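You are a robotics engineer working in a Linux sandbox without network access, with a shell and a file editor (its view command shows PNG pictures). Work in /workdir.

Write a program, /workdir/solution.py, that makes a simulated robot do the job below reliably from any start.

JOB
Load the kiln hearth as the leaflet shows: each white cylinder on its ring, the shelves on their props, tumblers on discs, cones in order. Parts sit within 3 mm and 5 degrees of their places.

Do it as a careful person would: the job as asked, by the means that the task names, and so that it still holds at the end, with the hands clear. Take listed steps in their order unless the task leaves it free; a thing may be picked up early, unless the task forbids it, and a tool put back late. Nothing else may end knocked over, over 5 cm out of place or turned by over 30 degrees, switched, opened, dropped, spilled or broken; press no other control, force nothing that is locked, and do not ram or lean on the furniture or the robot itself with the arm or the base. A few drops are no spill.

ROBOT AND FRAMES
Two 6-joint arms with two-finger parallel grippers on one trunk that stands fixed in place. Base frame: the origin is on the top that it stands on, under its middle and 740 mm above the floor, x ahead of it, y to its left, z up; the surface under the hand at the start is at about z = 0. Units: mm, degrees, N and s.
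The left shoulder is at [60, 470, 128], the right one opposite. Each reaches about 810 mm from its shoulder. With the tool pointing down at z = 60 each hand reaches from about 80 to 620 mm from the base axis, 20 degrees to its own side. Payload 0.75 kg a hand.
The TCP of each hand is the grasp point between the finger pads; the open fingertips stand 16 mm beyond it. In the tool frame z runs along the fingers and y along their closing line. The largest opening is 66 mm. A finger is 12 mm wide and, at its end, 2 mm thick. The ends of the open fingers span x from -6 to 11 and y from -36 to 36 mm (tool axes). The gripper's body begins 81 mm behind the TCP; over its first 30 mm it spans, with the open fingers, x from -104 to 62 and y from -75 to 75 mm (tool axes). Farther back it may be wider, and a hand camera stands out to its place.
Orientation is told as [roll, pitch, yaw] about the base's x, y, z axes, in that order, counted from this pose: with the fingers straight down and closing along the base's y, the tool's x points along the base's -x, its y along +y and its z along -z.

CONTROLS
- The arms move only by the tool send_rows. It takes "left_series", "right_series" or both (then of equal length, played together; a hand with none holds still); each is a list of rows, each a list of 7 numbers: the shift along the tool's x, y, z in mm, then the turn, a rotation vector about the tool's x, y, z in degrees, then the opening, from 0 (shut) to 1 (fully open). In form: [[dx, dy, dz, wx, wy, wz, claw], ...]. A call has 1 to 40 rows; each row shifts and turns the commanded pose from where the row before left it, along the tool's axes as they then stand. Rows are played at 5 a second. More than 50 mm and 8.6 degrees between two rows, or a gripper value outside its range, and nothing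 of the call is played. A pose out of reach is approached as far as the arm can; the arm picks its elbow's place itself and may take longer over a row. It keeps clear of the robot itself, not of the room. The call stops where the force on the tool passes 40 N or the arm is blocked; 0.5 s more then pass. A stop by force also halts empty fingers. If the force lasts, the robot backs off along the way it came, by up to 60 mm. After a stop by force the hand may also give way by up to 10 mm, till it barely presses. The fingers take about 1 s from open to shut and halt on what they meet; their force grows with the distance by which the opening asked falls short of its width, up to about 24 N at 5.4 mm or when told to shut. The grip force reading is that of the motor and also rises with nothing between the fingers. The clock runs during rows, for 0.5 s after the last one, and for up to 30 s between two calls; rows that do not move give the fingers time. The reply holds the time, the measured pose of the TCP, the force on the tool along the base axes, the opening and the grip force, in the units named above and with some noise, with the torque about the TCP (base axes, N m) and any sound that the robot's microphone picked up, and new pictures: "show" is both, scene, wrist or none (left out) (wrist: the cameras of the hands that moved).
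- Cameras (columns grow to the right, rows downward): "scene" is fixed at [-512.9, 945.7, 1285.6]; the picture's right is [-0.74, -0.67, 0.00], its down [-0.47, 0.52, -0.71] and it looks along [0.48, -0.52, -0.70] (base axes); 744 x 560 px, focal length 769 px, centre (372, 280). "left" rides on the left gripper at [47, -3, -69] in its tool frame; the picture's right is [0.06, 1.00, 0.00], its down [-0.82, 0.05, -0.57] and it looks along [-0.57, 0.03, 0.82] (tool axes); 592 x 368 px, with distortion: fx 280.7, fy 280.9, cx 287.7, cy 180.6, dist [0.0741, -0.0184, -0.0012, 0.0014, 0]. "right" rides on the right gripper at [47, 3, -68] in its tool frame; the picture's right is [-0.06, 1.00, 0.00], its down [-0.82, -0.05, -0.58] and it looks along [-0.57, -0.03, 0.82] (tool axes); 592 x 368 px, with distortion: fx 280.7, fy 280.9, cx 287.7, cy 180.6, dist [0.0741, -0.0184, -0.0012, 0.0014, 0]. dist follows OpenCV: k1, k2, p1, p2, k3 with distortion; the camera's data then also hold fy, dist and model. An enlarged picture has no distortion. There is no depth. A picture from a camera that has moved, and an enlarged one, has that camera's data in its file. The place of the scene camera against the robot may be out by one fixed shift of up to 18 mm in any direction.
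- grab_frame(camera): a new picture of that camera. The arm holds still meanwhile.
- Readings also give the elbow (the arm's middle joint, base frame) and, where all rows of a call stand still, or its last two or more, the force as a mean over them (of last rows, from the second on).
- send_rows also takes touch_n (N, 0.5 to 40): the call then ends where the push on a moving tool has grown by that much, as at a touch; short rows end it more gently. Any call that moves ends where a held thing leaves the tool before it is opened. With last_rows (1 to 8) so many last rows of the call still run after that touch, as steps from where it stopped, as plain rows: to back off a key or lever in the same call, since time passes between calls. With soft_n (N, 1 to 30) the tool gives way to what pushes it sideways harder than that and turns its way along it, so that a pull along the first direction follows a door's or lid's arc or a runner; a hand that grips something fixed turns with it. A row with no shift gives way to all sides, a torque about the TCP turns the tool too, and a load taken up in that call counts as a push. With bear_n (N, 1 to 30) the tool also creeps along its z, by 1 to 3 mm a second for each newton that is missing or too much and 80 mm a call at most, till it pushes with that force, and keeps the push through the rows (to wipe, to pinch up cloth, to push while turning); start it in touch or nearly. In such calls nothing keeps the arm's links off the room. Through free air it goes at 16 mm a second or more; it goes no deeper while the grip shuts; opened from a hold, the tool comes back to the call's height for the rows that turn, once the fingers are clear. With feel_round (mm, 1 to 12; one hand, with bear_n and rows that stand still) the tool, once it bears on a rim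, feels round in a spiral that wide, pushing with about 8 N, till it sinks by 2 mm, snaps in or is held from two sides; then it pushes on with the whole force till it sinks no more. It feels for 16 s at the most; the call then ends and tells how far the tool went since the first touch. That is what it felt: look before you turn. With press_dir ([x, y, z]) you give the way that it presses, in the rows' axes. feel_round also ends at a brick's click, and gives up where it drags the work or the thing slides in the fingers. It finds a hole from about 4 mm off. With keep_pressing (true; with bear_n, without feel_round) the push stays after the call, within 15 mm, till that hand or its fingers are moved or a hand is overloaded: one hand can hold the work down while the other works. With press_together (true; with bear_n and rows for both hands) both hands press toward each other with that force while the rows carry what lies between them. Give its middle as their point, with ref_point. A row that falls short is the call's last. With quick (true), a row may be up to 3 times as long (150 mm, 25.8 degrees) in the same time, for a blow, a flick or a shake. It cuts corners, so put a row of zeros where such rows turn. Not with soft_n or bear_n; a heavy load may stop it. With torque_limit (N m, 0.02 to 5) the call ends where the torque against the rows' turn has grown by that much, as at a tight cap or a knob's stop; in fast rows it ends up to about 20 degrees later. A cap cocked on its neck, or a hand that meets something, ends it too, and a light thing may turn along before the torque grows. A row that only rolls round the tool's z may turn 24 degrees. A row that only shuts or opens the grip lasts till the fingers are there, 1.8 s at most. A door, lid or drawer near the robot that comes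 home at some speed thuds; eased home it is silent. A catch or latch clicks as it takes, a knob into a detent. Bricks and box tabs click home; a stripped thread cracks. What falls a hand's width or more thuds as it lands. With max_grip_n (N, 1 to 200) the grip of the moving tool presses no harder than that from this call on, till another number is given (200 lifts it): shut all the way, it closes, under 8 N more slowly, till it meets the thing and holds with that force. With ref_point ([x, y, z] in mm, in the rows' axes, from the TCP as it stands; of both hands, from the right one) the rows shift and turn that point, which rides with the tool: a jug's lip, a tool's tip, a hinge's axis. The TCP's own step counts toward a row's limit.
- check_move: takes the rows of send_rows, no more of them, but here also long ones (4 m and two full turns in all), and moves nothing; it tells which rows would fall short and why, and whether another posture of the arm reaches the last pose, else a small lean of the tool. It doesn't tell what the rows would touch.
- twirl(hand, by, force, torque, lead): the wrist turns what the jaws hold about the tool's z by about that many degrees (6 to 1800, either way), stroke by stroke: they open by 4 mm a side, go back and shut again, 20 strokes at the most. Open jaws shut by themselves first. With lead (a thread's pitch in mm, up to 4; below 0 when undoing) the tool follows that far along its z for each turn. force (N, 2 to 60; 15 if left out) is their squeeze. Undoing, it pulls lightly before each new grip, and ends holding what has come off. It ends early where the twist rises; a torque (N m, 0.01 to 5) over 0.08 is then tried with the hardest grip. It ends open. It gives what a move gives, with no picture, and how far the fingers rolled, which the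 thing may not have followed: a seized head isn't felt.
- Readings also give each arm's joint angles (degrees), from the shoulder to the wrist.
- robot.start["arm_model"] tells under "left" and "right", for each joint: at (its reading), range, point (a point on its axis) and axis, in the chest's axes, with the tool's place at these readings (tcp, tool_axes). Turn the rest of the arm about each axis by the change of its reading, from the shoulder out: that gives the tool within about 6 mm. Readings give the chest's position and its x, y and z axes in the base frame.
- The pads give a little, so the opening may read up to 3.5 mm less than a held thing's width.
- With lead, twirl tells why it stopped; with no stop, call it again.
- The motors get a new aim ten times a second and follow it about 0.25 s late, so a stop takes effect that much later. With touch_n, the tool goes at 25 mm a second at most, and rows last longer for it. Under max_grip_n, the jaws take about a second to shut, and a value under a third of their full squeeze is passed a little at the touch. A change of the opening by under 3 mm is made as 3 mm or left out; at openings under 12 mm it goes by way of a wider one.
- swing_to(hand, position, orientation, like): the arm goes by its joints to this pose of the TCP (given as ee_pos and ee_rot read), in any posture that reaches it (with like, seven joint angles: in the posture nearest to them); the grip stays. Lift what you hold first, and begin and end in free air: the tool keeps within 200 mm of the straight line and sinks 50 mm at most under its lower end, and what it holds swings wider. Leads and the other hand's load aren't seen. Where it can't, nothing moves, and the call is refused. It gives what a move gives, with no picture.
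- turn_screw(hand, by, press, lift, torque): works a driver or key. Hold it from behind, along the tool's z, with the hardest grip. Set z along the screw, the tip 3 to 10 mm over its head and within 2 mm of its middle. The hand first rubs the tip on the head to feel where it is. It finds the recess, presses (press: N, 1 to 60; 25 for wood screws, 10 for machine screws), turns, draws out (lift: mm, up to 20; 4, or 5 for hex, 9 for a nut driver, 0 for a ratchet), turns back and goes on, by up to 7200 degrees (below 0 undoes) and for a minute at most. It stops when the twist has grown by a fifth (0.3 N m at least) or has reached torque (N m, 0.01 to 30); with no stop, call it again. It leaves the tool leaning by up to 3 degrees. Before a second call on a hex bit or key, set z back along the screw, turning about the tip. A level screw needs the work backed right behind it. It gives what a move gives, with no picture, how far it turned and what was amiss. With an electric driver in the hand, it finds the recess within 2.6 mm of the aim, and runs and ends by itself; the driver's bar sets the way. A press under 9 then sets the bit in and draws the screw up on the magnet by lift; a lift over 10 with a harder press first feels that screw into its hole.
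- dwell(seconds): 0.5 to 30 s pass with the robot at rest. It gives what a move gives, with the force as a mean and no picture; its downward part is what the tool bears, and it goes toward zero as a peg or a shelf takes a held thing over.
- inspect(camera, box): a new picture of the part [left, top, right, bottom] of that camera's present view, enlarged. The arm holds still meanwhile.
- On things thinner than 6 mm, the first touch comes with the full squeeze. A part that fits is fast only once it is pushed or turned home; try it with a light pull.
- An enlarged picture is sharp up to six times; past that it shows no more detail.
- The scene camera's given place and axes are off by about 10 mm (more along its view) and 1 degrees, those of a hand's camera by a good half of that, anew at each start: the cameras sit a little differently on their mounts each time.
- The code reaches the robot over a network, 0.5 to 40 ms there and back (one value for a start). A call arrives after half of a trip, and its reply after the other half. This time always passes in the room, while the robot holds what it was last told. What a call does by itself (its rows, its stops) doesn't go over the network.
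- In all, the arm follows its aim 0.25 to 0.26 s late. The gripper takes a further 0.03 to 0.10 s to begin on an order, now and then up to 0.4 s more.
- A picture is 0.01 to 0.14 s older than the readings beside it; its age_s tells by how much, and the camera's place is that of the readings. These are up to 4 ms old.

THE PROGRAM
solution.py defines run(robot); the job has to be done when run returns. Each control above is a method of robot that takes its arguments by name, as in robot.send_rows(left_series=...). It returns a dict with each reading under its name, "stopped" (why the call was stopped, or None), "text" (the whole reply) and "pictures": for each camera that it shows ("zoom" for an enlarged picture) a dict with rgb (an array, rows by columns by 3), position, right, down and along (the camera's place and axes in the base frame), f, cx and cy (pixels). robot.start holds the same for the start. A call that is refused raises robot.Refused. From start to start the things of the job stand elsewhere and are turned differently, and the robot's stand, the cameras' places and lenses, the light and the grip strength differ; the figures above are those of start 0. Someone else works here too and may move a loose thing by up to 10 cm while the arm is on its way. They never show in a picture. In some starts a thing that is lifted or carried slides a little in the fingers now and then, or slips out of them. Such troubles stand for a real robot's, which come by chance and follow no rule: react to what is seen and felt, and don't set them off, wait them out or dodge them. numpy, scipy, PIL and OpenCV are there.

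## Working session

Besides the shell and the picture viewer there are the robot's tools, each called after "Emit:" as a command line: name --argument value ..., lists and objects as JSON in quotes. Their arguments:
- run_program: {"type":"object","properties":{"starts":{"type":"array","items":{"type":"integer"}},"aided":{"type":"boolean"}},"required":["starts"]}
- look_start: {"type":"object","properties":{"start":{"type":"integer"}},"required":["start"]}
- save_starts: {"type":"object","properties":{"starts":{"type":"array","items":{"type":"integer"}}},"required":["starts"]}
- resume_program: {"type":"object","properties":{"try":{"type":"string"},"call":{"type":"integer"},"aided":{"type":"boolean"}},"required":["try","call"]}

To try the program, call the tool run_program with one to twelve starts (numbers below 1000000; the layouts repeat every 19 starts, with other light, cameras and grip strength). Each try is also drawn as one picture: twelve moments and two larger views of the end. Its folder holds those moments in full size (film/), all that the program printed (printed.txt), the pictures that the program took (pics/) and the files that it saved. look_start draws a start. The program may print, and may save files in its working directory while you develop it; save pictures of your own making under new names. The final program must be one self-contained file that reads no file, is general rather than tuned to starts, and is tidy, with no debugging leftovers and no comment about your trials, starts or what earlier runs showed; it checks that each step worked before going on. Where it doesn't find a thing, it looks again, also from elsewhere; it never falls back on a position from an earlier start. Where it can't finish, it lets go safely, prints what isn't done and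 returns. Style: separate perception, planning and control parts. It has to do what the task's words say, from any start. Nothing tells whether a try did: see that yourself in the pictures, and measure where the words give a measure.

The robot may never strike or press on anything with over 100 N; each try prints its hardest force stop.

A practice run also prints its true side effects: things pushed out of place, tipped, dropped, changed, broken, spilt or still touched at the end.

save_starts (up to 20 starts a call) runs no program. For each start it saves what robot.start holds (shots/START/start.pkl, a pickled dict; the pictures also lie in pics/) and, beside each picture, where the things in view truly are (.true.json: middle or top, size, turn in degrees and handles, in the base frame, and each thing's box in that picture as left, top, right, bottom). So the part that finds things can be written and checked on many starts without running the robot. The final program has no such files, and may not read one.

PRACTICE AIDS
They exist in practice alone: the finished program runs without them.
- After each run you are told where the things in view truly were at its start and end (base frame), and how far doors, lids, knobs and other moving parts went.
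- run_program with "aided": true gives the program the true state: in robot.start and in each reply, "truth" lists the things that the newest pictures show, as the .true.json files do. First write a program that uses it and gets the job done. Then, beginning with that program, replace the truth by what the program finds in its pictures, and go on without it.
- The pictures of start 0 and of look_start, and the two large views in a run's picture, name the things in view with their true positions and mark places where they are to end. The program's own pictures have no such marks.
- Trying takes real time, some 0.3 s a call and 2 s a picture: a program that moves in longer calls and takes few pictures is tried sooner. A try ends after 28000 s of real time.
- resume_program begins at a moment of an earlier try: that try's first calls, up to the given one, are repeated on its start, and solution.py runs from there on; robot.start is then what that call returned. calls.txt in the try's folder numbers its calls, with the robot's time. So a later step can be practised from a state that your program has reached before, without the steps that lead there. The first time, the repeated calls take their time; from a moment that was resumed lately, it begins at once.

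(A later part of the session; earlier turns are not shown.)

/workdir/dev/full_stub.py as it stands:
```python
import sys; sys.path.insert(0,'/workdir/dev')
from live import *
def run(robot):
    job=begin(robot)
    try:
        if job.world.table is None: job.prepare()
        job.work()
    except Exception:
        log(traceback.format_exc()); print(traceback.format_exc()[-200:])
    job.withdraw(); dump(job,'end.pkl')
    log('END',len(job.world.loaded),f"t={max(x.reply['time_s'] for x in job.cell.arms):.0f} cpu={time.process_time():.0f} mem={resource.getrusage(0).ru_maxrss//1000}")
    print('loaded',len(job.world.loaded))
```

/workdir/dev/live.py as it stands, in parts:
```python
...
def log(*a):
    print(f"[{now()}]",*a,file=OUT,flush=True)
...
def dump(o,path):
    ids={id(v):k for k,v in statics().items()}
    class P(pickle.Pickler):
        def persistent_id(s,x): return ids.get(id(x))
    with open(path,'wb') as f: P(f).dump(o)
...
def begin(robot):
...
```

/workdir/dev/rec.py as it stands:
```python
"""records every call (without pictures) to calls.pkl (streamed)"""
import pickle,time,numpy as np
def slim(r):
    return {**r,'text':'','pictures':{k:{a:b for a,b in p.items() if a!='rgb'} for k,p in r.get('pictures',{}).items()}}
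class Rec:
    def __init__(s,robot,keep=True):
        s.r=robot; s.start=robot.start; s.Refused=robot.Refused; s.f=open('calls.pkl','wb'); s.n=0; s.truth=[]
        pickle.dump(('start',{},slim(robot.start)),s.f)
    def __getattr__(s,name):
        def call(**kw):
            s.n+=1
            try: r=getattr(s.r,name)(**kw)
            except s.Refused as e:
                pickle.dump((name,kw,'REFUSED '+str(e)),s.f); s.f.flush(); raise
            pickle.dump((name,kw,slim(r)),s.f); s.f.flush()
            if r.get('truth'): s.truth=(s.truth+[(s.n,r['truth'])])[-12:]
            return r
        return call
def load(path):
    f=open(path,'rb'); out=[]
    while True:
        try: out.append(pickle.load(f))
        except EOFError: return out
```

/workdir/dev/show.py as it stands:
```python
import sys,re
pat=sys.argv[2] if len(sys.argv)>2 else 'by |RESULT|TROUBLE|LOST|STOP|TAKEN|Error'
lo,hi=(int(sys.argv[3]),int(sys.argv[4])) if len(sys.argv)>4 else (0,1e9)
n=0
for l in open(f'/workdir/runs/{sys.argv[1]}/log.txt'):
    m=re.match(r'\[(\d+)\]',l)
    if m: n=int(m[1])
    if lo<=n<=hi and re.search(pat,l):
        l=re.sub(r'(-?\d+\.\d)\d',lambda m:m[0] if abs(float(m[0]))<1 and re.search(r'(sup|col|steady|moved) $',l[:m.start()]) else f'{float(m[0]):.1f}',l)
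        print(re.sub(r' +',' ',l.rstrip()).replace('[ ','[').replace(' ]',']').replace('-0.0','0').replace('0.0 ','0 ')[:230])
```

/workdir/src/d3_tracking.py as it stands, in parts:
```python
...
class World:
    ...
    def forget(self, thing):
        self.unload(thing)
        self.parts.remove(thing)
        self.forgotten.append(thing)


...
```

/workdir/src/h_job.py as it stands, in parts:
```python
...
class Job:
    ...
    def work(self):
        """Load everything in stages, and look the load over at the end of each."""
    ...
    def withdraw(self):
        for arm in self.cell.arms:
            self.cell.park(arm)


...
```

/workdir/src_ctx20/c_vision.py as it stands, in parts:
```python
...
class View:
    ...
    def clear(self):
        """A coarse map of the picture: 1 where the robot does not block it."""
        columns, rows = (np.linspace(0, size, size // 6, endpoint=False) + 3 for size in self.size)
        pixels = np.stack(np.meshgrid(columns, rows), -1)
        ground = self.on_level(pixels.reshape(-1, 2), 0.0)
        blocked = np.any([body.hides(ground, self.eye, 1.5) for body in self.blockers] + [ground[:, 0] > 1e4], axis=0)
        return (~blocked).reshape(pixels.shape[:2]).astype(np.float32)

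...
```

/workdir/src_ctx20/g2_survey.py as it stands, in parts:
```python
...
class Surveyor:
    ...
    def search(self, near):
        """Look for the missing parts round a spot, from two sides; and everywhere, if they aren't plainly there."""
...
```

```bash
cd /workdir; echo /workdir/runs/068_start421/ck/1005.pkl >> resume.txt; python dev/show.py 069_start421 '^(?!.*(check|near|drift|afar))' 0 2000 | cut -c1-150 | head -22; cat > solution.py <<'EOF'
import sys; sys.path.insert(0,'/workdir/dev')
from live import *
def run(robot):
    ST['until']=14
    job=begin(robot)
    try:
        job.planner.failures=[]; job.steps.clear(); ST['fails0']=0
        pl=[t for t in job.world.loose if t.kind is PLAQUE][0]; job.world.forget(pl); job.surveyor.search(pl.position)
        job.work()
    except Exception:
        log(traceback.format_exc()); print(traceback.format_exc()[-100:])
    job.withdraw(); dump(job,'end.pkl')
    print('loaded',len(job.world.loaded))
EOF
```

```text
[0] RESUME /workdir/runs/068_start421/ck/780.pkl
[780] CHECKPOINT t=890 cpu=1 mem=137
[780] plaque: plaque at [452.2 -234.8 16.] by right tilt 10 skew 0 cost 24.6 final False to [430. -300. 16.]
[782] sight [0.1 0.1 0.4 0 -0.1 0.0] sup 0.88 ev 208
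[786] sight [-0.1 -0.5 0 0. -0.1 -0.1] sup 0.88 ev 208
[788] settled after 2 [-0.7 0.1 -1.1 0.1 0.2 0.4]
[790] sight [-0.4 -0.1 -0.3 0. -0.1 0.0] sup 0.86 ev 197
[793] settled after 3 [-0.4 -0.5 -1.4 0 0 -0.2]
[794] at grasp [1.2 0 2.5 0.1 -0.4 -0.2]
[795] gap 29.6 of 29.7 [1.1 -0.1 2.5 0.1 -0.4 -0.2]
[796] closed [-0.1 0 -0.3 -0.1 0.1 0.1] sup 0.84 ev 186
[798] held steady 0.80/176 moved 0.81/178 [0.2 0 -0.4 0 0.2 -0.1]
[800] held steady 0.78/173 moved 0.79/175 [0.1 0 -0.2 -0.1 0.1 0]
[803] held steady 0.79/174 moved 0.80/176 [0.1 0. -0.2 -0.1 0.1 0]
[805] held steady 0.79/176 moved 0.80/177 [0.1 0 -0.1 -0.1 0 -0.1]
[806] settled after 0 [0.3 0.7 0.4 -0.1 -0.1 0.2]
[807] lowered [0.1 0.7 3.1] [-0.5 0.9 1.0 0.1 -0.2 0.1] [4.6 1.2 -2.6]
[808] held steady 0.82/181 moved 0.82/182 [0.1 0 -0.1 -0.1 0.1 0]
[808] at goal [-0.5 1.1 0.9 0.1 -0.3 0.0]
[811] sight [-0.6 1.2 0.1 0 0 0] sup 0.89 ev 208
[811] CHECKPOINT t=929 cpu=2 mem=174
[811] plaque: plaque at [429.4 -298.8 16.] by right tilt 10 skew 0 cost 1.8 final True to [322.9 -26.9 133.]
```

Emit:
resume_program --try "066_start421" --call 1041

```text
start 421: the program ran to its end; ended at 1434 s after 100 calls; force stops 0; side effects: none; picture: runs/070_start421/film.png
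truly, at the start (base frame, mm): kiln hearth middle [351.0, -69.0, 23.0], turned -89.0 degrees; shelf prop middle [161.0, 20.0, 38.0], turned -53.0 degrees; shelf prop middle [290.0, 74.0, 40.0], turned -85.0 degrees; shelf prop middle [174.0, 215.0, 38.0], turned 98.0 degrees; shelf prop middle [151.0, 283.0, 38.0], turned -152.0 degrees; narrow porcelain cylinder middle [295.0, -410.0, 39.0], turned -151.0 degrees; medium porcelain cylinder middle [675.0, -423.0, 27.0], turned 66.0 degrees; wide porcelain cylinder middle [246.0, -523.0, 25.0], turned 122.0 degrees; kiln shelf middle [462.0, 225.0, 22.0], turned -90.0 degrees; firing disc middle [111.0, -288.0, 4.0], turned 86.0 degrees; dipped tumbler middle [440.0, -303.0, 35.0], turned 103.0 degrees; kiln shelf middle [372.0, 225.0, 22.0], turned -90.0 degrees; firing disc middle [578.0, -458.0, 4.0], turned 50.0 degrees; dipped tumbler middle [382.0, -362.0, 35.0], turned -90.0 degrees; cone plaque middle [452.0, -238.0, 16.0], turned 179.0 degrees; witness cone middle [393.0, -451.0, 39.0], turned -5.0 degrees
truly, at the end (base frame, mm): kiln hearth middle [351.0, -69.0, 23.0], turned -89.0 degrees; shelf prop middle [325.0, -163.0, 79.0], turned -89.0 degrees; shelf prop middle [410.0, -163.0, 79.0], turned -89.0 degrees; shelf prop middle [408.0, 26.0, 79.0], turned -89.0 degrees; shelf prop middle [322.0, 25.0, 79.0], turned 90.0 degrees; narrow porcelain cylinder middle [323.0, -29.0, 76.0], turned -91.0 degrees; medium porcelain cylinder middle [324.0, -103.0, 73.0], turned 123.0 degrees; wide porcelain cylinder middle [409.0, -69.0, 70.0], turned -43.0 degrees; kiln shelf middle [410.0, -69.0, 121.0], turned -89.0 degrees; firing disc middle [409.0, -13.0, 130.0], turned -18.0 degrees; dipped tumbler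 middle [408.0, -13.0, 160.0], turned 75.0 degrees; kiln shelf middle [324.0, -70.0, 121.0], turned -89.0 degrees; firing disc middle [411.0, -125.0, 130.0], turned 92.0 degrees; dipped tumbler middle [410.0, -124.0, 160.0], turned -91.0 degrees; cone plaque middle [323.0, -30.0, 133.0], turned -89.0 degrees; witness cone middle [393.0, -451.0, 39.0], turned -5.0 degrees
                                              ^^^^^^^^^^^^^^^^^^^^^^^^^^^^^^
RuntimeError: dev done

loaded 14
```

```bash
cd /workdir; python dev/show.py 070_start421 '^(?!.*(check|near|drift|afar|settled))' 0 2000 | cut -c1-150 | head -24; cp dev/full_stub.py solution.py
```

```text
[0] RESUME /workdir/runs/068_start421/ck/1005.pkl
[1022] found plaque [480.5 -206.3 7.0] tilt 1 sup 0.80 col 0.96
[1022] CHECKPOINT t=1331 cpu=5 mem=190
[1022] NOTE no transfer
[1037] found plaque [479.9 -206.7 7.4] tilt 1 sup 0.78 col 0.97
[1037] plaque: plaque at [479.9 -206.7 7.] by right tilt 12 skew 7 cost 23.9 final False to [430. -300. 16.]
[1039] sight [0.2 0 0.7 0 -0.1 0.0] sup 0.79 ev 147
[1043] sight [0 -0.1 -0.1 0 -0.1 0] sup 0.78 ev 158
[1047] sight [-0.1 -0.1 -0.3 0 -0.1 0.0] sup 0.79 ev 159
[1049] at grasp [0.6 0.1 0.9 0 0.1 0.1]
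[1050] gap 30.4 of 29.7 [1.4 0.1 0.4 0.1 -0.2 0.1]
[1051] closed [-0.2 -0.3 -0.2 0 0 -1.3] sup 0.77 ev 153
[1053] held steady 0.50/111 moved 0.81/178 [0.2 -0.1 -0.1 0.2 0.1 1.0] TAKEN
[1056] held steady 0.82/180 moved 0.86/189 [0.1 0.1 -0.2 0.4 0.1 0.0]
[1059] held steady 0.83/183 moved 0.85/188 [0.1 0.1 -0.2 0.3 0.1 0.0]
[1061] held steady 0.85/189 moved 0.87/192 [0.1 0.1 -0.2 0.2 0.1 0.0]
[1063] lowered [0. 0.6 3.1] [0.6 0.7 0.3 0.1 0 0.] [0.8 0.2 -1.3]
[1064] held steady 0.86/189 moved 0.87/193 [0.1 0 -0.2 0.6 0 0]
[1064] at goal [0.4 0.5 0.1 0.1 -0.1 0.1]
[1067] sight [0.8 0.5 -0.2 0 -0. -0.1] sup 0.88 ev 178
[1067] CHECKPOINT t=1393 cpu=14 mem=243
[1067] plaque: plaque at [430.8 -299.5 16.] by right tilt 10 skew 0 cost 1.8 final True to [322.9 -26.8 133.]
[1069] sight [-0.2 0.3 0.1 0. 0. 0.0] sup 0.92 ev 202
[1073] sight [0.1 -0.2 -0.2 0 0 0.] sup 0.91 ev 199
```

```bash
cd /workdir; python dev/build.py; python -c "import solution"; rm -rf src_ctx20; cp -r src src_ctx20; cp solution.py solution_v071.py; diff solution_v066.py solution.py | grep '^>' | cut -c1-125
```

```text
3481 lines
long lines 0
>         """The same grasps with the tool leaning along its closing line; the pads may right the part."""
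>         fans = [grasp_fan(y * Y, side * X, width, abs(y) / 12, depth=5.0)
>                 for y in (0, 15, -15, 30, -30) for side in (1, -1)]
>     def transfer(self, thing, target, ignored=(), foreseen=()):
>         These keep clear of the foreseen bodies too.
>         kind, grasps, others = thing.kind, GRASPS[thing.kind], self.world.bodies(thing, *ignored)
>         present = Relief(others)
>         relief = Relief([*others, *foreseen]) if foreseen else present
>         picks, tools, skews = map(np.array, zip(*(pick_costs(arm, thing, present) for arm in self.arms)))
>     def precaution(self):
>         """The transfer that takes a part away from where the growing load would shut it in; None if there is none."""
>         world = self.world
>         for thing in world.loose:
>             earlier = itertools.takewhile(lambda slot: slot.kind is not thing.kind, PLAN)
>             coming = [part(slot.kind, world.target(slot)) for slot in earlier if slot not in world.loaded]
>             beside = world.hearth.distance(thing.corners).min() < 100 and thing.position[2] < HEARTH_TOP + 5
>             if coming and beside and self.topmost(thing, False) is thing:
>                 relief = Relief([*world.bodies(*world.loose), *coming])
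>                 later = np.min([pick_costs(arm, thing, relief)[0] + GRASPS[thing.kind].costs for arm in self.arms])
>                 if later > 8 and (transfer := self.transfer(thing, None, foreseen=coming)).cost + 4 < later:
>                     return transfer
>         return None
> 
>         def fit_righted(angle):
>             righting = motion(np.append(centring, across * angle), transform(arm.tool, PADS))
>             centred = Body(thing.shape, righting @ thing.pose)
>             fit = register(views, [centred], centred.position, (0.7, 0.7, 0.3, 0.5, 0.5, 1.5), 1.5, self.others)
>             fit.shift = fit.shift @ righting
>             return fit
> 
>         arm, thing, skew, grip = self.arm, self.thing, self.transfer.skew, self.approach()
>         excess = 4.0 if thing.kind in CONES else 1.5 + 0.12 * abs(skew)
>         if not arm.holding or not -4.5 < arm.opening - self.width < excess:
>         fit = max(map(fit_righted, np.linspace(0, skew, 1 + abs(int(skew)) // 2)), key=lambda each: each.merit)
>         self.origin = thing.pose = fit.shift @ thing.pose
>         self.steps, self.placings, self.impasses = Counter(), Counter(), Counter()
>         """The next transfer for a slot. If there is none, its parts are looked at anew; every fourth time, None."""
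>         while True:
>             transfer = self.planner.precaution() or self.planner.next_transfer(slot)
>             self.impasses[slot] += not transfer
>             if transfer or self.impasses[slot] % 4 == 0:
```

Emit:
run_program --starts '[432,433,434,435,436,437,438,439,440,441,442,443]' --aided false

```text
start 432: the program ran to its end; ended at 1239 s after 1065 calls; force stops 0; side effects: none; picture: runs/071_start432/film.png
truly, at the start (base frame, mm): kiln hearth middle [354.0, 37.0, 23.0], turned -90.0 degrees; shelf prop middle [200.0, 269.0, 44.0], turned 117.0 degrees; shelf prop middle [183.0, 375.0, 38.0], turned -77.0 degrees; shelf prop middle [159.0, 196.0, 38.0], turned 100.0 degrees; shelf prop middle [290.0, 351.0, 47.0], turned 174.0 degrees; narrow porcelain cylinder middle [499.0, -442.0, 30.0], turned -65.0 degrees; medium porcelain cylinder middle [465.0, -350.0, 36.0], turned -90.0 degrees; wide porcelain cylinder middle [314.0, -266.0, 33.0], turned -77.0 degrees; kiln shelf middle [462.0, 325.0, 22.0], turned -90.0 degrees; firing disc middle [463.0, -274.0, 13.0], turned 86.0 degrees; dipped tumbler middle [382.0, -177.0, 35.0], turned -90.0 degrees; kiln shelf middle [372.0, 325.0, 22.0], turned -90.0 degrees; firing disc middle [369.0, -421.0, 4.0], turned 74.0 degrees; dipped tumbler middle [382.0, -262.0, 35.0], turned -90.0 degrees; cone plaque middle [185.0, -328.0, 12.0], turned 114.0 degrees; witness cone middle [88.0, -187.0, 30.0], turned 152.0 degrees
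truly, at the end (base frame, mm): kiln hearth middle [354.0, 37.0, 23.0], turned -90.0 degrees; shelf prop middle [327.0, 131.0, 79.0], turned 90.0 degrees; shelf prop middle [326.0, -56.0, 79.0], turned 90.0 degrees; shelf prop middle [412.0, 131.0, 79.0], turned -90.0 degrees; shelf prop middle [411.0, -57.0, 79.0], turned -90.0 degrees; narrow porcelain cylinder middle [326.0, 76.0, 76.0], turned -24.0 degrees; medium porcelain cylinder middle [326.0, 2.0, 73.0], turned -105.0 degrees; wide porcelain cylinder middle [412.0, 37.0, 70.0], turned 164.0 degrees; kiln shelf middle [327.0, 37.0, 121.0], turned -90.0 degrees; firing disc middle [411.0, -19.0, 130.0], turned 38.0 degrees; dipped tumbler middle [411.0, 92.0, 160.0], turned -20.0 degrees; kiln shelf middle [413.0, 36.0, 121.0], turned -90.0 degrees; firing disc middle [413.0, 92.0, 130.0], turned 34.0 degrees; dipped tumbler middle [411.0, -19.0, 160.0], turned -135.0 degrees; cone plaque middle [326.0, 77.0, 133.0], turned -90.0 degrees; witness cone middle [325.0, 113.0, 161.0], turned 29.0 degrees
The hearth is loaded as the leaflet shows.

start 433: the program ran to its end; ended at 1233 s after 1045 calls; force stops 0; side effects: none; picture: runs/071_start433/film.png
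truly, at the start (base frame, mm): kiln hearth middle [326.0, 43.0, 23.0], turned -90.0 degrees; shelf prop middle [293.0, 446.0, 47.0], turned -63.0 degrees; shelf prop middle [159.0, 281.0, 38.0], turned -17.0 degrees; shelf prop middle [228.0, 517.0, 38.0], turned -48.0 degrees; narrow porcelain cylinder middle [632.0, -401.0, 30.0], turned 141.0 degrees; medium porcelain cylinder middle [421.0, -337.0, 36.0], turned 114.0 degrees; wide porcelain cylinder middle [641.0, -291.0, 24.0], turned 166.0 degrees; kiln shelf middle [462.0, 325.0, 22.0], turned -90.0 degrees; firing disc middle [81.0, -189.0, 4.0], turned 58.0 degrees; dipped tumbler middle [283.0, -152.0, 35.0], turned 57.0 degrees; kiln shelf middle [372.0, 325.0, 22.0], turned -90.0 degrees; firing disc middle [521.0, -482.0, 4.0], turned 0.0 degrees; dipped tumbler middle [382.0, -262.0, 35.0], turned -90.0 degrees; cone plaque middle [303.0, -292.0, 16.0], turned -90.0 degrees; witness cone middle [346.0, -390.0, 39.0], turned 58.0 degrees; witness cone middle [354.0, -479.0, 30.0], turned -143.0 degrees
truly, at the end (base frame, mm): kiln hearth middle [326.0, 43.0, 23.0], turned -90.0 degrees; shelf prop middle [382.0, -51.0, 79.0], turned 90.0 degrees; shelf prop middle [385.0, 137.0, 79.0], turned 89.0 degrees; shelf prop middle [298.0, 137.0, 79.0], turned -90.0 degrees; shelf prop middle [297.0, -52.0, 79.0], turned 90.0 degrees; narrow porcelain cylinder middle [298.0, 83.0, 76.0], turned -164.0 degrees; medium porcelain cylinder middle [298.0, 8.0, 73.0], turned 110.0 degrees; wide porcelain cylinder middle [384.0, 42.0, 70.0], turned -145.0 degrees; kiln shelf middle [298.0, 42.0, 121.0], turned 90.0 degrees; firing disc middle [383.0, -12.0, 130.0], turned -7.0 degrees; dipped tumbler middle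 [383.0, 97.0, 160.0], turned -3.0 degrees; kiln shelf middle [384.0, 43.0, 121.0], turned -90.0 degrees; firing disc middle [384.0, 98.0, 130.0], turned 105.0 degrees; dipped tumbler middle [383.0, -12.0, 160.0], turned 0.0 degrees; cone plaque middle [297.0, 82.0, 133.0], turned -90.0 degrees; witness cone middle [296.0, 118.0, 161.0], turned 29.0 degrees
The hearth is loaded as the leaflet shows.

start 434: the program ran to its end; ended at 1217 s after 1019 calls; force stops 0; side effects: none; picture: runs/071_start434/film.png
truly, at the start (base frame, mm): kiln hearth middle [356.0, 36.0, 23.0], turned -87.0 degrees; shelf prop middle [293.0, 250.0, 47.0], turned -142.0 degrees; shelf prop middle [161.0, 336.0, 38.0], turned 56.0 degrees; shelf prop middle [205.0, 129.0, 38.0], turned 17.0 degrees; shelf prop middle [251.0, 340.0, 47.0], turned 52.0 degrees; narrow porcelain cylinder middle [503.0, -350.0, 39.0], turned -57.0 degrees; medium porcelain cylinder middle [434.0, -411.0, 32.0], turned -85.0 degrees; wide porcelain cylinder middle [490.0, -256.0, 33.0], turned 48.0 degrees; kiln shelf middle [462.0, 325.0, 22.0], turned -90.0 degrees; firing disc middle [94.0, -190.0, 4.0], turned 135.0 degrees; dipped tumbler middle [337.0, -194.0, 35.0], turned -7.0 degrees; kiln shelf middle [372.0, 325.0, 22.0], turned -90.0 degrees; firing disc middle [309.0, -464.0, 4.0], turned 116.0 degrees; dipped tumbler middle [382.0, -262.0, 35.0], turned -90.0 degrees; cone plaque middle [254.0, -215.0, 16.0], turned 86.0 degrees; witness cone middle [191.0, -466.0, 30.0], turned -169.0 degrees
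truly, at the end (base frame, mm): kiln hearth middle [356.0, 36.0, 23.0], turned -87.0 degrees; shelf prop middle [409.0, 133.0, 79.0], turned 93.0 degrees; shelf prop middle [323.0, 128.0, 79.0], turned 93.0 degrees; shelf prop middle [418.0, -55.0, 79.0], turned -87.0 degrees; shelf prop middle [333.0, -59.0, 79.0], turned 93.0 degrees; narrow porcelain cylinder middle [327.0, 74.0, 76.0], turned -23.0 degrees; medium porcelain cylinder middle [330.0, 0.0, 73.0], turned 95.0 degrees; wide porcelain cylinder middle [414.0, 39.0, 70.0], turned 54.0 degrees; kiln shelf middle [328.0, 36.0, 121.0], turned -87.0 degrees; firing disc middle [416.0, -15.0, 130.0], turned 52.0 degrees; dipped tumbler middle [412.0, 92.0, 160.0], turned 15.0 degrees; kiln shelf middle [414.0, 40.0, 121.0], turned -87.0 degrees; firing disc middle [411.0, 93.0, 130.0], turned 70.0 degrees; dipped tumbler middle [417.0, -16.0, 160.0], turned -12.0 degrees; cone plaque middle [326.0, 75.0, 133.0], turned -87.0 degrees; witness cone middle [323.0, 111.0, 161.0], turned 34.0 degrees
The hearth is loaded as the leaflet shows.

start 435: the program ran to its end; ended at 1212 s after 996 calls; force stops 0; side effects: none; picture: runs/071_start435/film.png
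truly, at the start (base frame, mm): kiln hearth middle [367.0, -66.0, 23.0], turned -93.0 degrees; shelf prop middle [291.0, 233.0, 47.0], turned 117.0 degrees; shelf prop middle [300.0, 156.0, 47.0], turned 27.0 degrees; shelf prop middle [155.0, 307.0, 38.0], turned 151.0 degrees; shelf prop middle [163.0, 69.0, 38.0], turned -32.0 degrees; narrow porcelain cylinder middle [448.0, -559.0, 30.0], turned -48.0 degrees; medium porcelain cylinder middle [220.0, -557.0, 27.0], turned 178.0 degrees; wide porcelain cylinder middle [114.0, -281.0, 24.0], turned 116.0 degrees; kiln shelf middle [462.0, 225.0, 22.0], turned -90.0 degrees; firing disc middle [568.0, -470.0, 4.0], turned 78.0 degrees; dipped tumbler middle [193.0, -389.0, 30.0], turned 172.0 degrees; kiln shelf middle [372.0, 225.0, 22.0], turned -90.0 degrees; firing disc middle [440.0, -272.0, 13.0], turned -155.0 degrees; dipped tumbler middle [382.0, -362.0, 35.0], turned -90.0 degrees; cone plaque middle [268.0, -266.0, 16.0], turned 116.0 degrees; witness cone middle [586.0, -333.0, 30.0], turned -45.0 degrees
truly, at the end (base frame, mm): kiln hearth middle [367.0, -66.0, 23.0], turned -93.0 degrees; shelf prop middle [335.0, -158.0, 79.0], turned 86.0 degrees; shelf prop middle [431.0, 25.0, 79.0], turned -94.0 degrees; shelf prop middle [345.0, 30.0, 79.0], turned -93.0 degrees; shelf prop middle [420.0, -163.0, 79.0], turned -94.0 degrees; narrow porcelain cylinder middle [342.0, -23.0, 76.0], turned 80.0 degrees; medium porcelain cylinder middle [337.0, -97.0, 73.0], turned 130.0 degrees; wide porcelain cylinder middle [426.0, -69.0, 70.0], turned 38.0 degrees; kiln shelf middle [426.0, -70.0, 121.0], turned -93.0 degrees; firing disc middle [423.0, -125.0, 130.0], turned 127.0 degrees; dipped tumbler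 middle [427.0, -14.0, 160.0], turned 57.0 degrees; kiln shelf middle [341.0, -64.0, 121.0], turned 87.0 degrees; firing disc middle [428.0, -14.0, 130.0], turned -157.0 degrees; dipped tumbler middle [422.0, -125.0, 160.0], turned -96.0 degrees; cone plaque middle [341.0, -24.0, 133.0], turned -93.0 degrees; witness cone middle [346.0, 9.0, 161.0], turned -93.0 degrees
The hearth is loaded as the leaflet shows.

start 436: the program ran to its end; ended at 1224 s after 1033 calls; force stops 0; side effects: none; picture: runs/071_start436/film.png
truly, at the start (base frame, mm): kiln hearth middle [361.0, 38.0, 23.0], turned -88.0 degrees; shelf prop middle [288.0, 403.0, 47.0], turned 37.0 degrees; shelf prop middle [239.0, 539.0, 38.0], turned -16.0 degrees; shelf prop middle [278.0, 210.0, 47.0], turned 117.0 degrees; shelf prop middle [171.0, 288.0, 38.0], turned -133.0 degrees; narrow porcelain cylinder middle [178.0, -205.0, 30.0], turned -2.0 degrees; medium porcelain cylinder middle [254.0, -141.0, 36.0], turned -117.0 degrees; wide porcelain cylinder middle [469.0, -156.0, 33.0], turned -18.0 degrees; kiln shelf middle [462.0, 325.0, 22.0], turned -90.0 degrees; firing disc middle [75.0, -253.0, 4.0], turned -136.0 degrees; dipped tumbler middle [464.0, -259.0, 35.0], turned 118.0 degrees; kiln shelf middle [372.0, 325.0, 22.0], turned -90.0 degrees; firing disc middle [263.0, -415.0, 9.0], turned -165.0 degrees; dipped tumbler middle [382.0, -262.0, 35.0], turned -90.0 degrees; cone plaque middle [360.0, -478.0, 7.0], turned 118.0 degrees; witness cone middle [273.0, -349.0, 39.0], turned -33.0 degrees
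truly, at the end (base frame, mm): kiln hearth middle [361.0, 38.0, 23.0], turned -88.0 degrees; shelf prop middle [424.0, -54.0, 79.0], turned -87.0 degrees; shelf prop middle [330.0, 132.0, 79.0], turned -88.0 degrees; shelf prop middle [338.0, -57.0, 79.0], turned -88.0 degrees; shelf prop middle [416.0, 135.0, 79.0], turned 92.0 degrees; narrow porcelain cylinder middle [332.0, 77.0, 76.0], turned -46.0 degrees; medium porcelain cylinder middle [335.0, 3.0, 73.0], turned -166.0 degrees; wide porcelain cylinder middle [419.0, 40.0, 70.0], turned -26.0 degrees; kiln shelf middle [334.0, 38.0, 121.0], turned -88.0 degrees; firing disc middle [423.0, -15.0, 130.0], turned 156.0 degrees; dipped tumbler middle [418.0, 96.0, 160.0], turned 78.0 degrees; kiln shelf middle [420.0, 40.0, 121.0], turned -87.0 degrees; firing disc middle [418.0, 95.0, 130.0], turned 168.0 degrees; dipped tumbler middle [422.0, -15.0, 160.0], turned -105.0 degrees; cone plaque middle [331.0, 77.0, 133.0], turned -88.0 degrees; witness cone middle [333.0, 112.0, 161.0], turned -88.0 degrees
The hearth is loaded as the leaflet shows.

start 437: the program ran to its end; ended at 1641 s after 1412 calls; force stops 0; side effects: none; picture: runs/071_start437/film.png
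truly, at the start (base frame, mm): kiln hearth middle [354.0, 47.0, 23.0], turned -89.0 degrees; shelf prop middle [250.0, 415.0, 22.0], turned -114.0 degrees; shelf prop middle [215.0, 125.0, 38.0], turned -172.0 degrees; shelf prop middle [298.0, 231.0, 47.0], turned -95.0 degrees; shelf prop middle [272.0, 323.0, 22.0], turned 153.0 degrees; narrow porcelain cylinder middle [415.0, -370.0, 39.0], turned 114.0 degrees; medium porcelain cylinder middle [199.0, -461.0, 27.0], turned 112.0 degrees; wide porcelain cylinder middle [465.0, -180.0, 33.0], turned -90.0 degrees; kiln shelf middle [462.0, 325.0, 22.0], turned -90.0 degrees; firing disc middle [307.0, -148.0, 13.0], turned -86.0 degrees; dipped tumbler middle [503.0, -371.0, 35.0], turned -103.0 degrees; kiln shelf middle [372.0, 325.0, 22.0], turned -90.0 degrees; firing disc middle [380.0, -141.0, 13.0], turned -106.0 degrees; dipped tumbler middle [382.0, -262.0, 35.0], turned -90.0 degrees; cone plaque middle [148.0, -322.0, 7.0], turned 53.0 degrees; witness cone middle [95.0, -178.0, 30.0], turned -40.0 degrees
truly, at the end (base frame, mm): kiln hearth middle [354.0, 47.0, 23.0], turned -89.0 degrees; shelf prop middle [325.0, 140.0, 79.0], turned -89.0 degrees; shelf prop middle [328.0, -47.0, 79.0], turned -89.0 degrees; shelf prop middle [414.0, -45.0, 79.0], turned -89.0 degrees; shelf prop middle [410.0, 142.0, 79.0], turned 91.0 degrees; narrow porcelain cylinder middle [326.0, 87.0, 76.0], turned 121.0 degrees; medium porcelain cylinder middle [327.0, 14.0, 73.0], turned 7.0 degrees; wide porcelain cylinder middle [412.0, 47.0, 70.0], turned -98.0 degrees; kiln shelf middle [326.0, 47.0, 121.0], turned -89.0 degrees; firing disc middle [411.0, 104.0, 130.0], turned -68.0 degrees; dipped tumbler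 middle [411.0, 105.0, 160.0], turned -118.0 degrees; kiln shelf middle [412.0, 48.0, 121.0], turned -89.0 degrees; firing disc middle [413.0, -7.0, 130.0], turned -118.0 degrees; dipped tumbler middle [413.0, -7.0, 160.0], turned -147.0 degrees; cone plaque middle [325.0, 86.0, 133.0], turned -89.0 degrees; witness cone middle [327.0, 120.0, 161.0], turned -88.0 degrees
The hearth is loaded as the leaflet shows.

start 438: the program ran to its end; ended at 1147 s after 979 calls; force stops 0; side effects: none; picture: runs/071_start438/film.png
truly, at the start (base frame, mm): kiln hearth middle [280.0, -113.0, 23.0], turned -93.0 degrees; shelf prop middle [249.0, 270.0, 47.0], turned -126.0 degrees; shelf prop middle [102.0, 160.0, 38.0], turned -15.0 degrees; shelf prop middle [181.0, 171.0, 47.0], turned -72.0 degrees; shelf prop middle [94.0, 255.0, 38.0], turned 10.0 degrees; medium porcelain cylinder middle [592.0, -568.0, 27.0], turned 4.0 degrees; wide porcelain cylinder middle [255.0, -451.0, 33.0], turned 5.0 degrees; kiln shelf middle [412.0, 175.0, 22.0], turned -90.0 degrees; firing disc middle [62.0, -321.0, 4.0], turned -156.0 degrees; dipped tumbler middle [344.0, -351.0, 35.0], turned -169.0 degrees; kiln shelf middle [322.0, 175.0, 22.0], turned -90.0 degrees; firing disc middle [501.0, -464.0, 4.0], turned 176.0 degrees; dipped tumbler middle [332.0, -412.0, 35.0], turned -90.0 degrees; cone plaque middle [253.0, -347.0, 16.0], turned -66.0 degrees; witness cone middle [361.0, -587.0, 2.0], turned -175.0 degrees; witness cone middle [454.0, -611.0, 30.0], turned -170.0 degrees
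truly, at the end (base frame, mm): kiln hearth middle [280.0, -113.0, 23.0], turned -93.0 degrees; shelf prop middle [247.0, -205.0, 79.0], turned -94.0 degrees; shelf prop middle [258.0, -17.0, 79.0], turned 87.0 degrees; shelf prop middle [334.0, -209.0, 79.0], turned -94.0 degrees; shelf prop middle [343.0, -21.0, 79.0], turned 87.0 degrees; narrow porcelain cylinder middle [255.0, -71.0, 76.0], turned 155.0 degrees; medium porcelain cylinder middle [250.0, -145.0, 73.0], turned 132.0 degrees; wide porcelain cylinder middle [338.0, -115.0, 70.0], turned -57.0 degrees; kiln shelf middle [338.0, -116.0, 121.0], turned -93.0 degrees; firing disc middle [335.0, -171.0, 130.0], turned 58.0 degrees; dipped tumbler middle [340.0, -60.0, 160.0], turned 177.0 degrees; kiln shelf middle [253.0, -112.0, 121.0], turned -93.0 degrees; firing disc middle [341.0, -59.0, 130.0], turned -87.0 degrees; dipped tumbler middle [334.0, -169.0, 160.0], turned -63.0 degrees; cone plaque middle [254.0, -71.0, 133.0], turned -93.0 degrees; witness cone middle [258.0, -37.0, 161.0], turned -93.0 degrees
The hearth is loaded as the leaflet shows.

start 439: the program ran to its end; ended at 1419 s after 1233 calls; force stops 0; side effects: none; picture: runs/071_start439/film.png
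truly, at the start (base frame, mm): kiln hearth middle [357.0, 36.0, 23.0], turned -92.0 degrees; shelf prop middle [168.0, 314.0, 38.0], turned -113.0 degrees; shelf prop middle [199.0, 129.0, 38.0], turned -17.0 degrees; shelf prop middle [200.0, 349.0, 38.0], turned -180.0 degrees; shelf prop middle [272.0, 274.0, 47.0], turned 83.0 degrees; narrow porcelain cylinder middle [583.0, -307.0, 30.0], turned -55.0 degrees; medium porcelain cylinder middle [425.0, -347.0, 36.0], turned -169.0 degrees; wide porcelain cylinder middle [312.0, -257.0, 33.0], turned -157.0 degrees; kiln shelf middle [462.0, 325.0, 22.0], turned -90.0 degrees; firing disc middle [305.0, -177.0, 13.0], turned -90.0 degrees; dipped tumbler middle [392.0, -182.0, 35.0], turned -49.0 degrees; kiln shelf middle [372.0, 325.0, 22.0], turned -90.0 degrees; firing disc middle [260.0, -434.0, 4.0], turned -120.0 degrees; dipped tumbler middle [382.0, -262.0, 35.0], turned -90.0 degrees; cone plaque middle [147.0, -183.0, 7.0], turned -130.0 degrees; witness cone middle [150.0, -314.0, 30.0], turned 62.0 degrees
truly, at the end (base frame, mm): kiln hearth middle [357.0, 36.0, 23.0], turned -92.0 degrees; shelf prop middle [418.0, 129.0, 79.0], turned 88.0 degrees; shelf prop middle [326.0, -56.0, 79.0], turned 88.0 degrees; shelf prop middle [333.0, 131.0, 79.0], turned 88.0 degrees; shelf prop middle [412.0, -60.0, 79.0], turned 88.0 degrees; medium porcelain cylinder middle [329.0, 3.0, 73.0], turned -151.0 degrees; wide porcelain cylinder middle [416.0, 34.0, 70.0], turned 96.0 degrees; kiln shelf middle [330.0, 37.0, 121.0], turned -92.0 degrees; firing disc middle [414.0, -21.0, 130.0], turned -175.0 degrees; dipped tumbler middle [417.0, 89.0, 160.0], turned 26.0 degrees; kiln shelf middle [416.0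, 34.0, 121.0], turned -92.0 degrees; firing disc middle [418.0, 90.0, 130.0], turned -131.0 degrees; dipped tumbler middle [414.0, -21.0, 160.0], turned -122.0 degrees; cone plaque middle [331.0, 77.0, 133.0], turned -92.0 degrees; witness cone middle [335.0, 111.0, 161.0], turned -92.0 degrees; witness cone middle [329.0, 74.0, 161.0], turned 149.0 degrees
The hearth is loaded as the leaflet shows.

start 440: the program ran to its end; ended at 1346 s after 1214 calls; force stops 0; side effects: none; picture: runs/071_start440/film.png
truly, at the start (base frame, mm): kiln hearth middle [351.0, -69.0, 23.0], turned -89.0 degrees; shelf prop middle [161.0, 20.0, 38.0], turned -53.0 degrees; shelf prop middle [290.0, 74.0, 40.0], turned -85.0 degrees; shelf prop middle [174.0, 215.0, 38.0], turned 98.0 degrees; shelf prop middle [151.0, 283.0, 38.0], turned -152.0 degrees; narrow porcelain cylinder middle [295.0, -410.0, 39.0], turned -151.0 degrees; medium porcelain cylinder middle [675.0, -423.0, 27.0], turned 66.0 degrees; wide porcelain cylinder middle [246.0, -523.0, 25.0], turned 122.0 degrees; kiln shelf middle [462.0, 225.0, 22.0], turned -90.0 degrees; firing disc middle [111.0, -288.0, 4.0], turned 86.0 degrees; dipped tumbler middle [440.0, -303.0, 35.0], turned 103.0 degrees; kiln shelf middle [372.0, 225.0, 22.0], turned -90.0 degrees; firing disc middle [578.0, -458.0, 4.0], turned 50.0 degrees; dipped tumbler middle [382.0, -362.0, 35.0], turned -90.0 degrees; cone plaque middle [452.0, -238.0, 16.0], turned 179.0 degrees; witness cone middle [393.0, -451.0, 39.0], turned -5.0 degrees
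truly, at the end (base frame, mm): kiln hearth middle [351.0, -69.0, 23.0], turned -89.0 degrees; shelf prop middle [324.0, -163.0, 79.0], turned -90.0 degrees; shelf prop middle [411.0, -162.0, 79.0], turned -90.0 degrees; shelf prop middle [409.0, 25.0, 79.0], turned -90.0 degrees; shelf prop middle [322.0, 25.0, 79.0], turned -89.0 degrees; narrow porcelain cylinder middle [323.0, -30.0, 76.0], turned 72.0 degrees; medium porcelain cylinder middle [324.0, -104.0, 73.0], turned 120.0 degrees; wide porcelain cylinder middle [410.0, -68.0, 70.0], turned -27.0 degrees; kiln shelf middle [409.0, -68.0, 121.0], turned -90.0 degrees; firing disc middle [408.0, -14.0, 130.0], turned -26.0 degrees; dipped tumbler middle [408.0, -13.0, 160.0], turned 80.0 degrees; kiln shelf middle [324.0, -69.0, 121.0], turned -89.0 degrees; firing disc middle [410.0, -123.0, 130.0], turned 86.0 degrees; dipped tumbler middle [411.0, -123.0, 160.0], turned -86.0 degrees; cone plaque middle [324.0, -29.0, 133.0], turned -89.0 degrees; witness cone middle [322.0, 2.0, 161.0], turned 151.0 degrees
The hearth is loaded as the leaflet shows.

start 441: the program ran to its end; ended at 1498 s after 1256 calls; force stops 0; side effects: none; picture: runs/071_start441/film.png
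truly, at the start (base frame, mm): kiln hearth middle [342.0, -73.0, 23.0], turned -101.0 degrees; shelf prop middle [169.0, 213.0, 38.0], turned -56.0 degrees; shelf prop middle [272.0, 114.0, 47.0], turned -179.0 degrees; shelf prop middle [166.0, 364.0, 38.0], turned 23.0 degrees; shelf prop middle [581.0, 296.0, 38.0], turned 32.0 degrees; narrow porcelain cylinder middle [334.0, -538.0, 30.0], turned 108.0 degrees; medium porcelain cylinder middle [393.0, -442.0, 36.0], turned 123.0 degrees; wide porcelain cylinder middle [421.0, -643.0, 24.0], turned -109.0 degrees; kiln shelf middle [462.0, 225.0, 22.0], turned -90.0 degrees; firing disc middle [565.0, -517.0, 4.0], turned -91.0 degrees; dipped tumbler middle [587.0, -384.0, 26.0], turned -134.0 degrees; kiln shelf middle [372.0, 225.0, 22.0], turned -90.0 degrees; firing disc middle [431.0, -269.0, 13.0], turned -13.0 degrees; dipped tumbler middle [382.0, -362.0, 35.0], turned -90.0 degrees; cone plaque middle [184.0, -313.0, 13.0], turned 18.0 degrees; witness cone middle [177.0, -419.0, 30.0], turned 89.0 degrees
truly, at the end (base frame, mm): kiln hearth middle [342.0, -73.0, 23.0], turned -101.0 degrees; shelf prop middle [331.0, 24.0, 79.0], turned 79.0 degrees; shelf prop middle [382.0, -176.0, 79.0], turned -101.0 degrees; shelf prop middle [416.0, 9.0, 79.0], turned -101.0 degrees; shelf prop middle [297.0, -160.0, 79.0], turned -101.0 degrees; medium porcelain cylinder middle [309.0, -100.0, 73.0], turned 168.0 degrees; wide porcelain cylinder middle [399.0, -84.0, 70.0], turned -45.0 degrees; kiln shelf middle [400.0, -83.0, 121.0], turned -101.0 degrees; firing disc middle [390.0, -138.0, 130.0], turned 132.0 degrees; dipped tumbler middle [410.0, -29.0, 160.0], turned -25.0 degrees; kiln shelf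 middle [315.0, -68.0, 121.0], turned -101.0 degrees; firing disc middle [410.0, -29.0, 130.0], turned -10.0 degrees; dipped tumbler middle [389.0, -138.0, 160.0], turned -130.0 degrees; cone plaque middle [323.0, -28.0, 133.0], turned -101.0 degrees; witness cone middle [327.0, 7.0, 161.0], turned 19.0 degrees; witness cone middle [321.0, -30.0, 161.0], turned 139.0 degrees
The hearth is loaded as the leaflet shows.

start 442: the program ran to its end; ended at 828 s after 716 calls; force stops 0; side effects: none; picture: runs/071_start442/film.png
truly, at the start (base frame, mm): kiln hearth middle [340.0, 27.0, 23.0], turned -92.0 degrees; shelf prop middle [168.0, 243.0, 13.0], turned -117.0 degrees; shelf prop middle [272.0, 420.0, 47.0], turned 76.0 degrees; shelf prop middle [198.0, 537.0, 38.0], turned 162.0 degrees; shelf prop middle [298.0, 225.0, 47.0], turned 4.0 degrees; narrow porcelain cylinder middle [163.0, -167.0, 18.0], turned 88.0 degrees; medium porcelain cylinder middle [638.0, -259.0, 27.0], turned -88.0 degrees; wide porcelain cylinder middle [390.0, -154.0, 33.0], turned 0.0 degrees; kiln shelf middle [462.0, 325.0, 22.0], turned -90.0 degrees; firing disc middle [288.0, -216.0, 13.0], turned 31.0 degrees; dipped tumbler middle [567.0, -250.0, 26.0], turned -62.0 degrees; kiln shelf middle [372.0, 325.0, 22.0], turned -90.0 degrees; firing disc middle [442.0, -352.0, 13.0], turned 57.0 degrees; dipped tumbler middle [382.0, -262.0, 35.0], turned -90.0 degrees; cone plaque middle [96.0, -194.0, 7.0], turned -119.0 degrees; witness cone middle [411.0, -207.0, 39.0], turned 145.0 degrees
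truly, at the end (base frame, mm): kiln hearth middle [340.0, 27.0, 23.0], turned -92.0 degrees; shelf prop middle [402.0, 118.0, 79.0], turned 88.0 degrees; shelf prop middle [395.0, -69.0, 79.0], turned 88.0 degrees; shelf prop middle [277.0, 542.0, 15.0], turned -172.0 degrees; shelf prop middle [309.0, -67.0, 79.0], turned 88.0 degrees; narrow porcelain cylinder middle [314.0, 68.0, 76.0], turned -89.0 degrees; medium porcelain cylinder middle [310.0, -7.0, 73.0], turned -28.0 degrees; wide porcelain cylinder middle [397.0, 25.0, 70.0], turned -26.0 degrees; kiln shelf middle [462.0, 325.0, 22.0], turned -90.0 degrees; firing disc middle [288.0, -216.0, 13.0], turned 31.0 degrees; dipped tumbler middle [567.0, -250.0, 26.0], turned -62.0 degrees; kiln shelf middle [372.0, 325.0, 22.0], turned -90.0 degrees; firing disc middle [442.0, -352.0, 13.0], turned 57.0 degrees; dipped tumbler middle [382.0, -262.0, 35.0], turned -90.0 degrees; cone plaque middle [95.0, -194.0, 7.0], turned -118.0 degrees; witness cone middle [411.0, -207.0, 39.0], turned 145.0 degrees
Stopped: the hands can't take the prop where it lies.
Not loaded: front left prop, rear shelf, front shelf, left disc, right disc, green tumbler, blue tumbler, plaque, tile, yellow cone, pink cone, purple cone.

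start 443: the program ran to its end; ended at 1149 s after 985 calls; force stops 0; side effects: none; picture: runs/071_start443/film.png
truly, at the start (base frame, mm): kiln hearth middle [354.0, 44.0, 23.0], turned -87.0 degrees; shelf prop middle [220.0, 424.0, 47.0], turned -172.0 degrees; shelf prop middle [160.0, 278.0, 38.0], turned 140.0 degrees; shelf prop middle [177.0, 163.0, 38.0], turned -87.0 degrees; shelf prop middle [670.0, 405.0, 38.0], turned 99.0 degrees; narrow porcelain cylinder middle [634.0, -299.0, 30.0], turned 93.0 degrees; medium porcelain cylinder middle [290.0, -350.0, 36.0], turned -3.0 degrees; wide porcelain cylinder middle [368.0, -363.0, 33.0], turned -122.0 degrees; kiln shelf middle [462.0, 325.0, 22.0], turned -90.0 degrees; firing disc middle [288.0, -196.0, 13.0], turned -90.0 degrees; dipped tumbler middle [459.0, -318.0, 35.0], turned -92.0 degrees; kiln shelf middle [372.0, 325.0, 22.0], turned -90.0 degrees; firing disc middle [429.0, -150.0, 13.0], turned -43.0 degrees; dipped tumbler middle [382.0, -262.0, 35.0], turned -90.0 degrees; cone plaque middle [500.0, -482.0, 7.0], turned -28.0 degrees; witness cone middle [574.0, -313.0, 30.0], turned 2.0 degrees
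truly, at the end (base frame, mm): kiln hearth middle [354.0, 44.0, 23.0], turned -87.0 degrees; shelf prop middle [417.0, -47.0, 79.0], turned -87.0 degrees; shelf prop middle [332.0, -52.0, 79.0], turned -87.0 degrees; shelf prop middle [407.0, 141.0, 79.0], turned 94.0 degrees; shelf prop middle [320.0, 135.0, 79.0], turned -86.0 degrees; narrow porcelain cylinder middle [324.0, 82.0, 76.0], turned 141.0 degrees; medium porcelain cylinder middle [328.0, 8.0, 73.0], turned -86.0 degrees; wide porcelain cylinder middle [411.0, 47.0, 70.0], turned -179.0 degrees; kiln shelf middle [326.0, 43.0, 121.0], turned -87.0 degrees; firing disc middle [408.0, 102.0, 130.0], turned -96.0 degrees; dipped tumbler middle [409.0, 102.0, 160.0], turned -136.0 degrees; kiln shelf middle [412.0, 48.0, 121.0], turned -86.0 degrees; firing disc middle [415.0, -8.0, 130.0], turned -37.0 degrees; dipped tumbler middle [415.0, -8.0, 160.0], turned -146.0 degrees; cone plaque middle [324.0, 82.0, 133.0], turned -88.0 degrees; witness cone middle [321.0, 118.0, 161.0], turned 32.0 degrees
The hearth is loaded as the leaflet shows.
```

```bash
cd /workdir; ls runs | tail -14; ls runs/071_start442; cmp solution.py solution_v071.py && echo same; cat runs/071_start442/printed.txt | tail -20; wc -l runs/071_start442/calls.txt
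```

```text
069_start421
070_start421
071_start432
071_start433
071_start434
071_start435
071_start436
071_start437
071_start438
071_start439
071_start440
071_start441
071_start442
071_start443
calls.txt
film
film.png
pics
printed.txt
solution.py
same
Stopped: the hands can't take the prop where it lies.
Not loaded: front left prop, rear shelf, front shelf, left disc, right disc, green tumbler, blue tumbler, plaque, tile, yellow cone, pink cone, purple cone.
716 runs/071_start442/calls.txt
```

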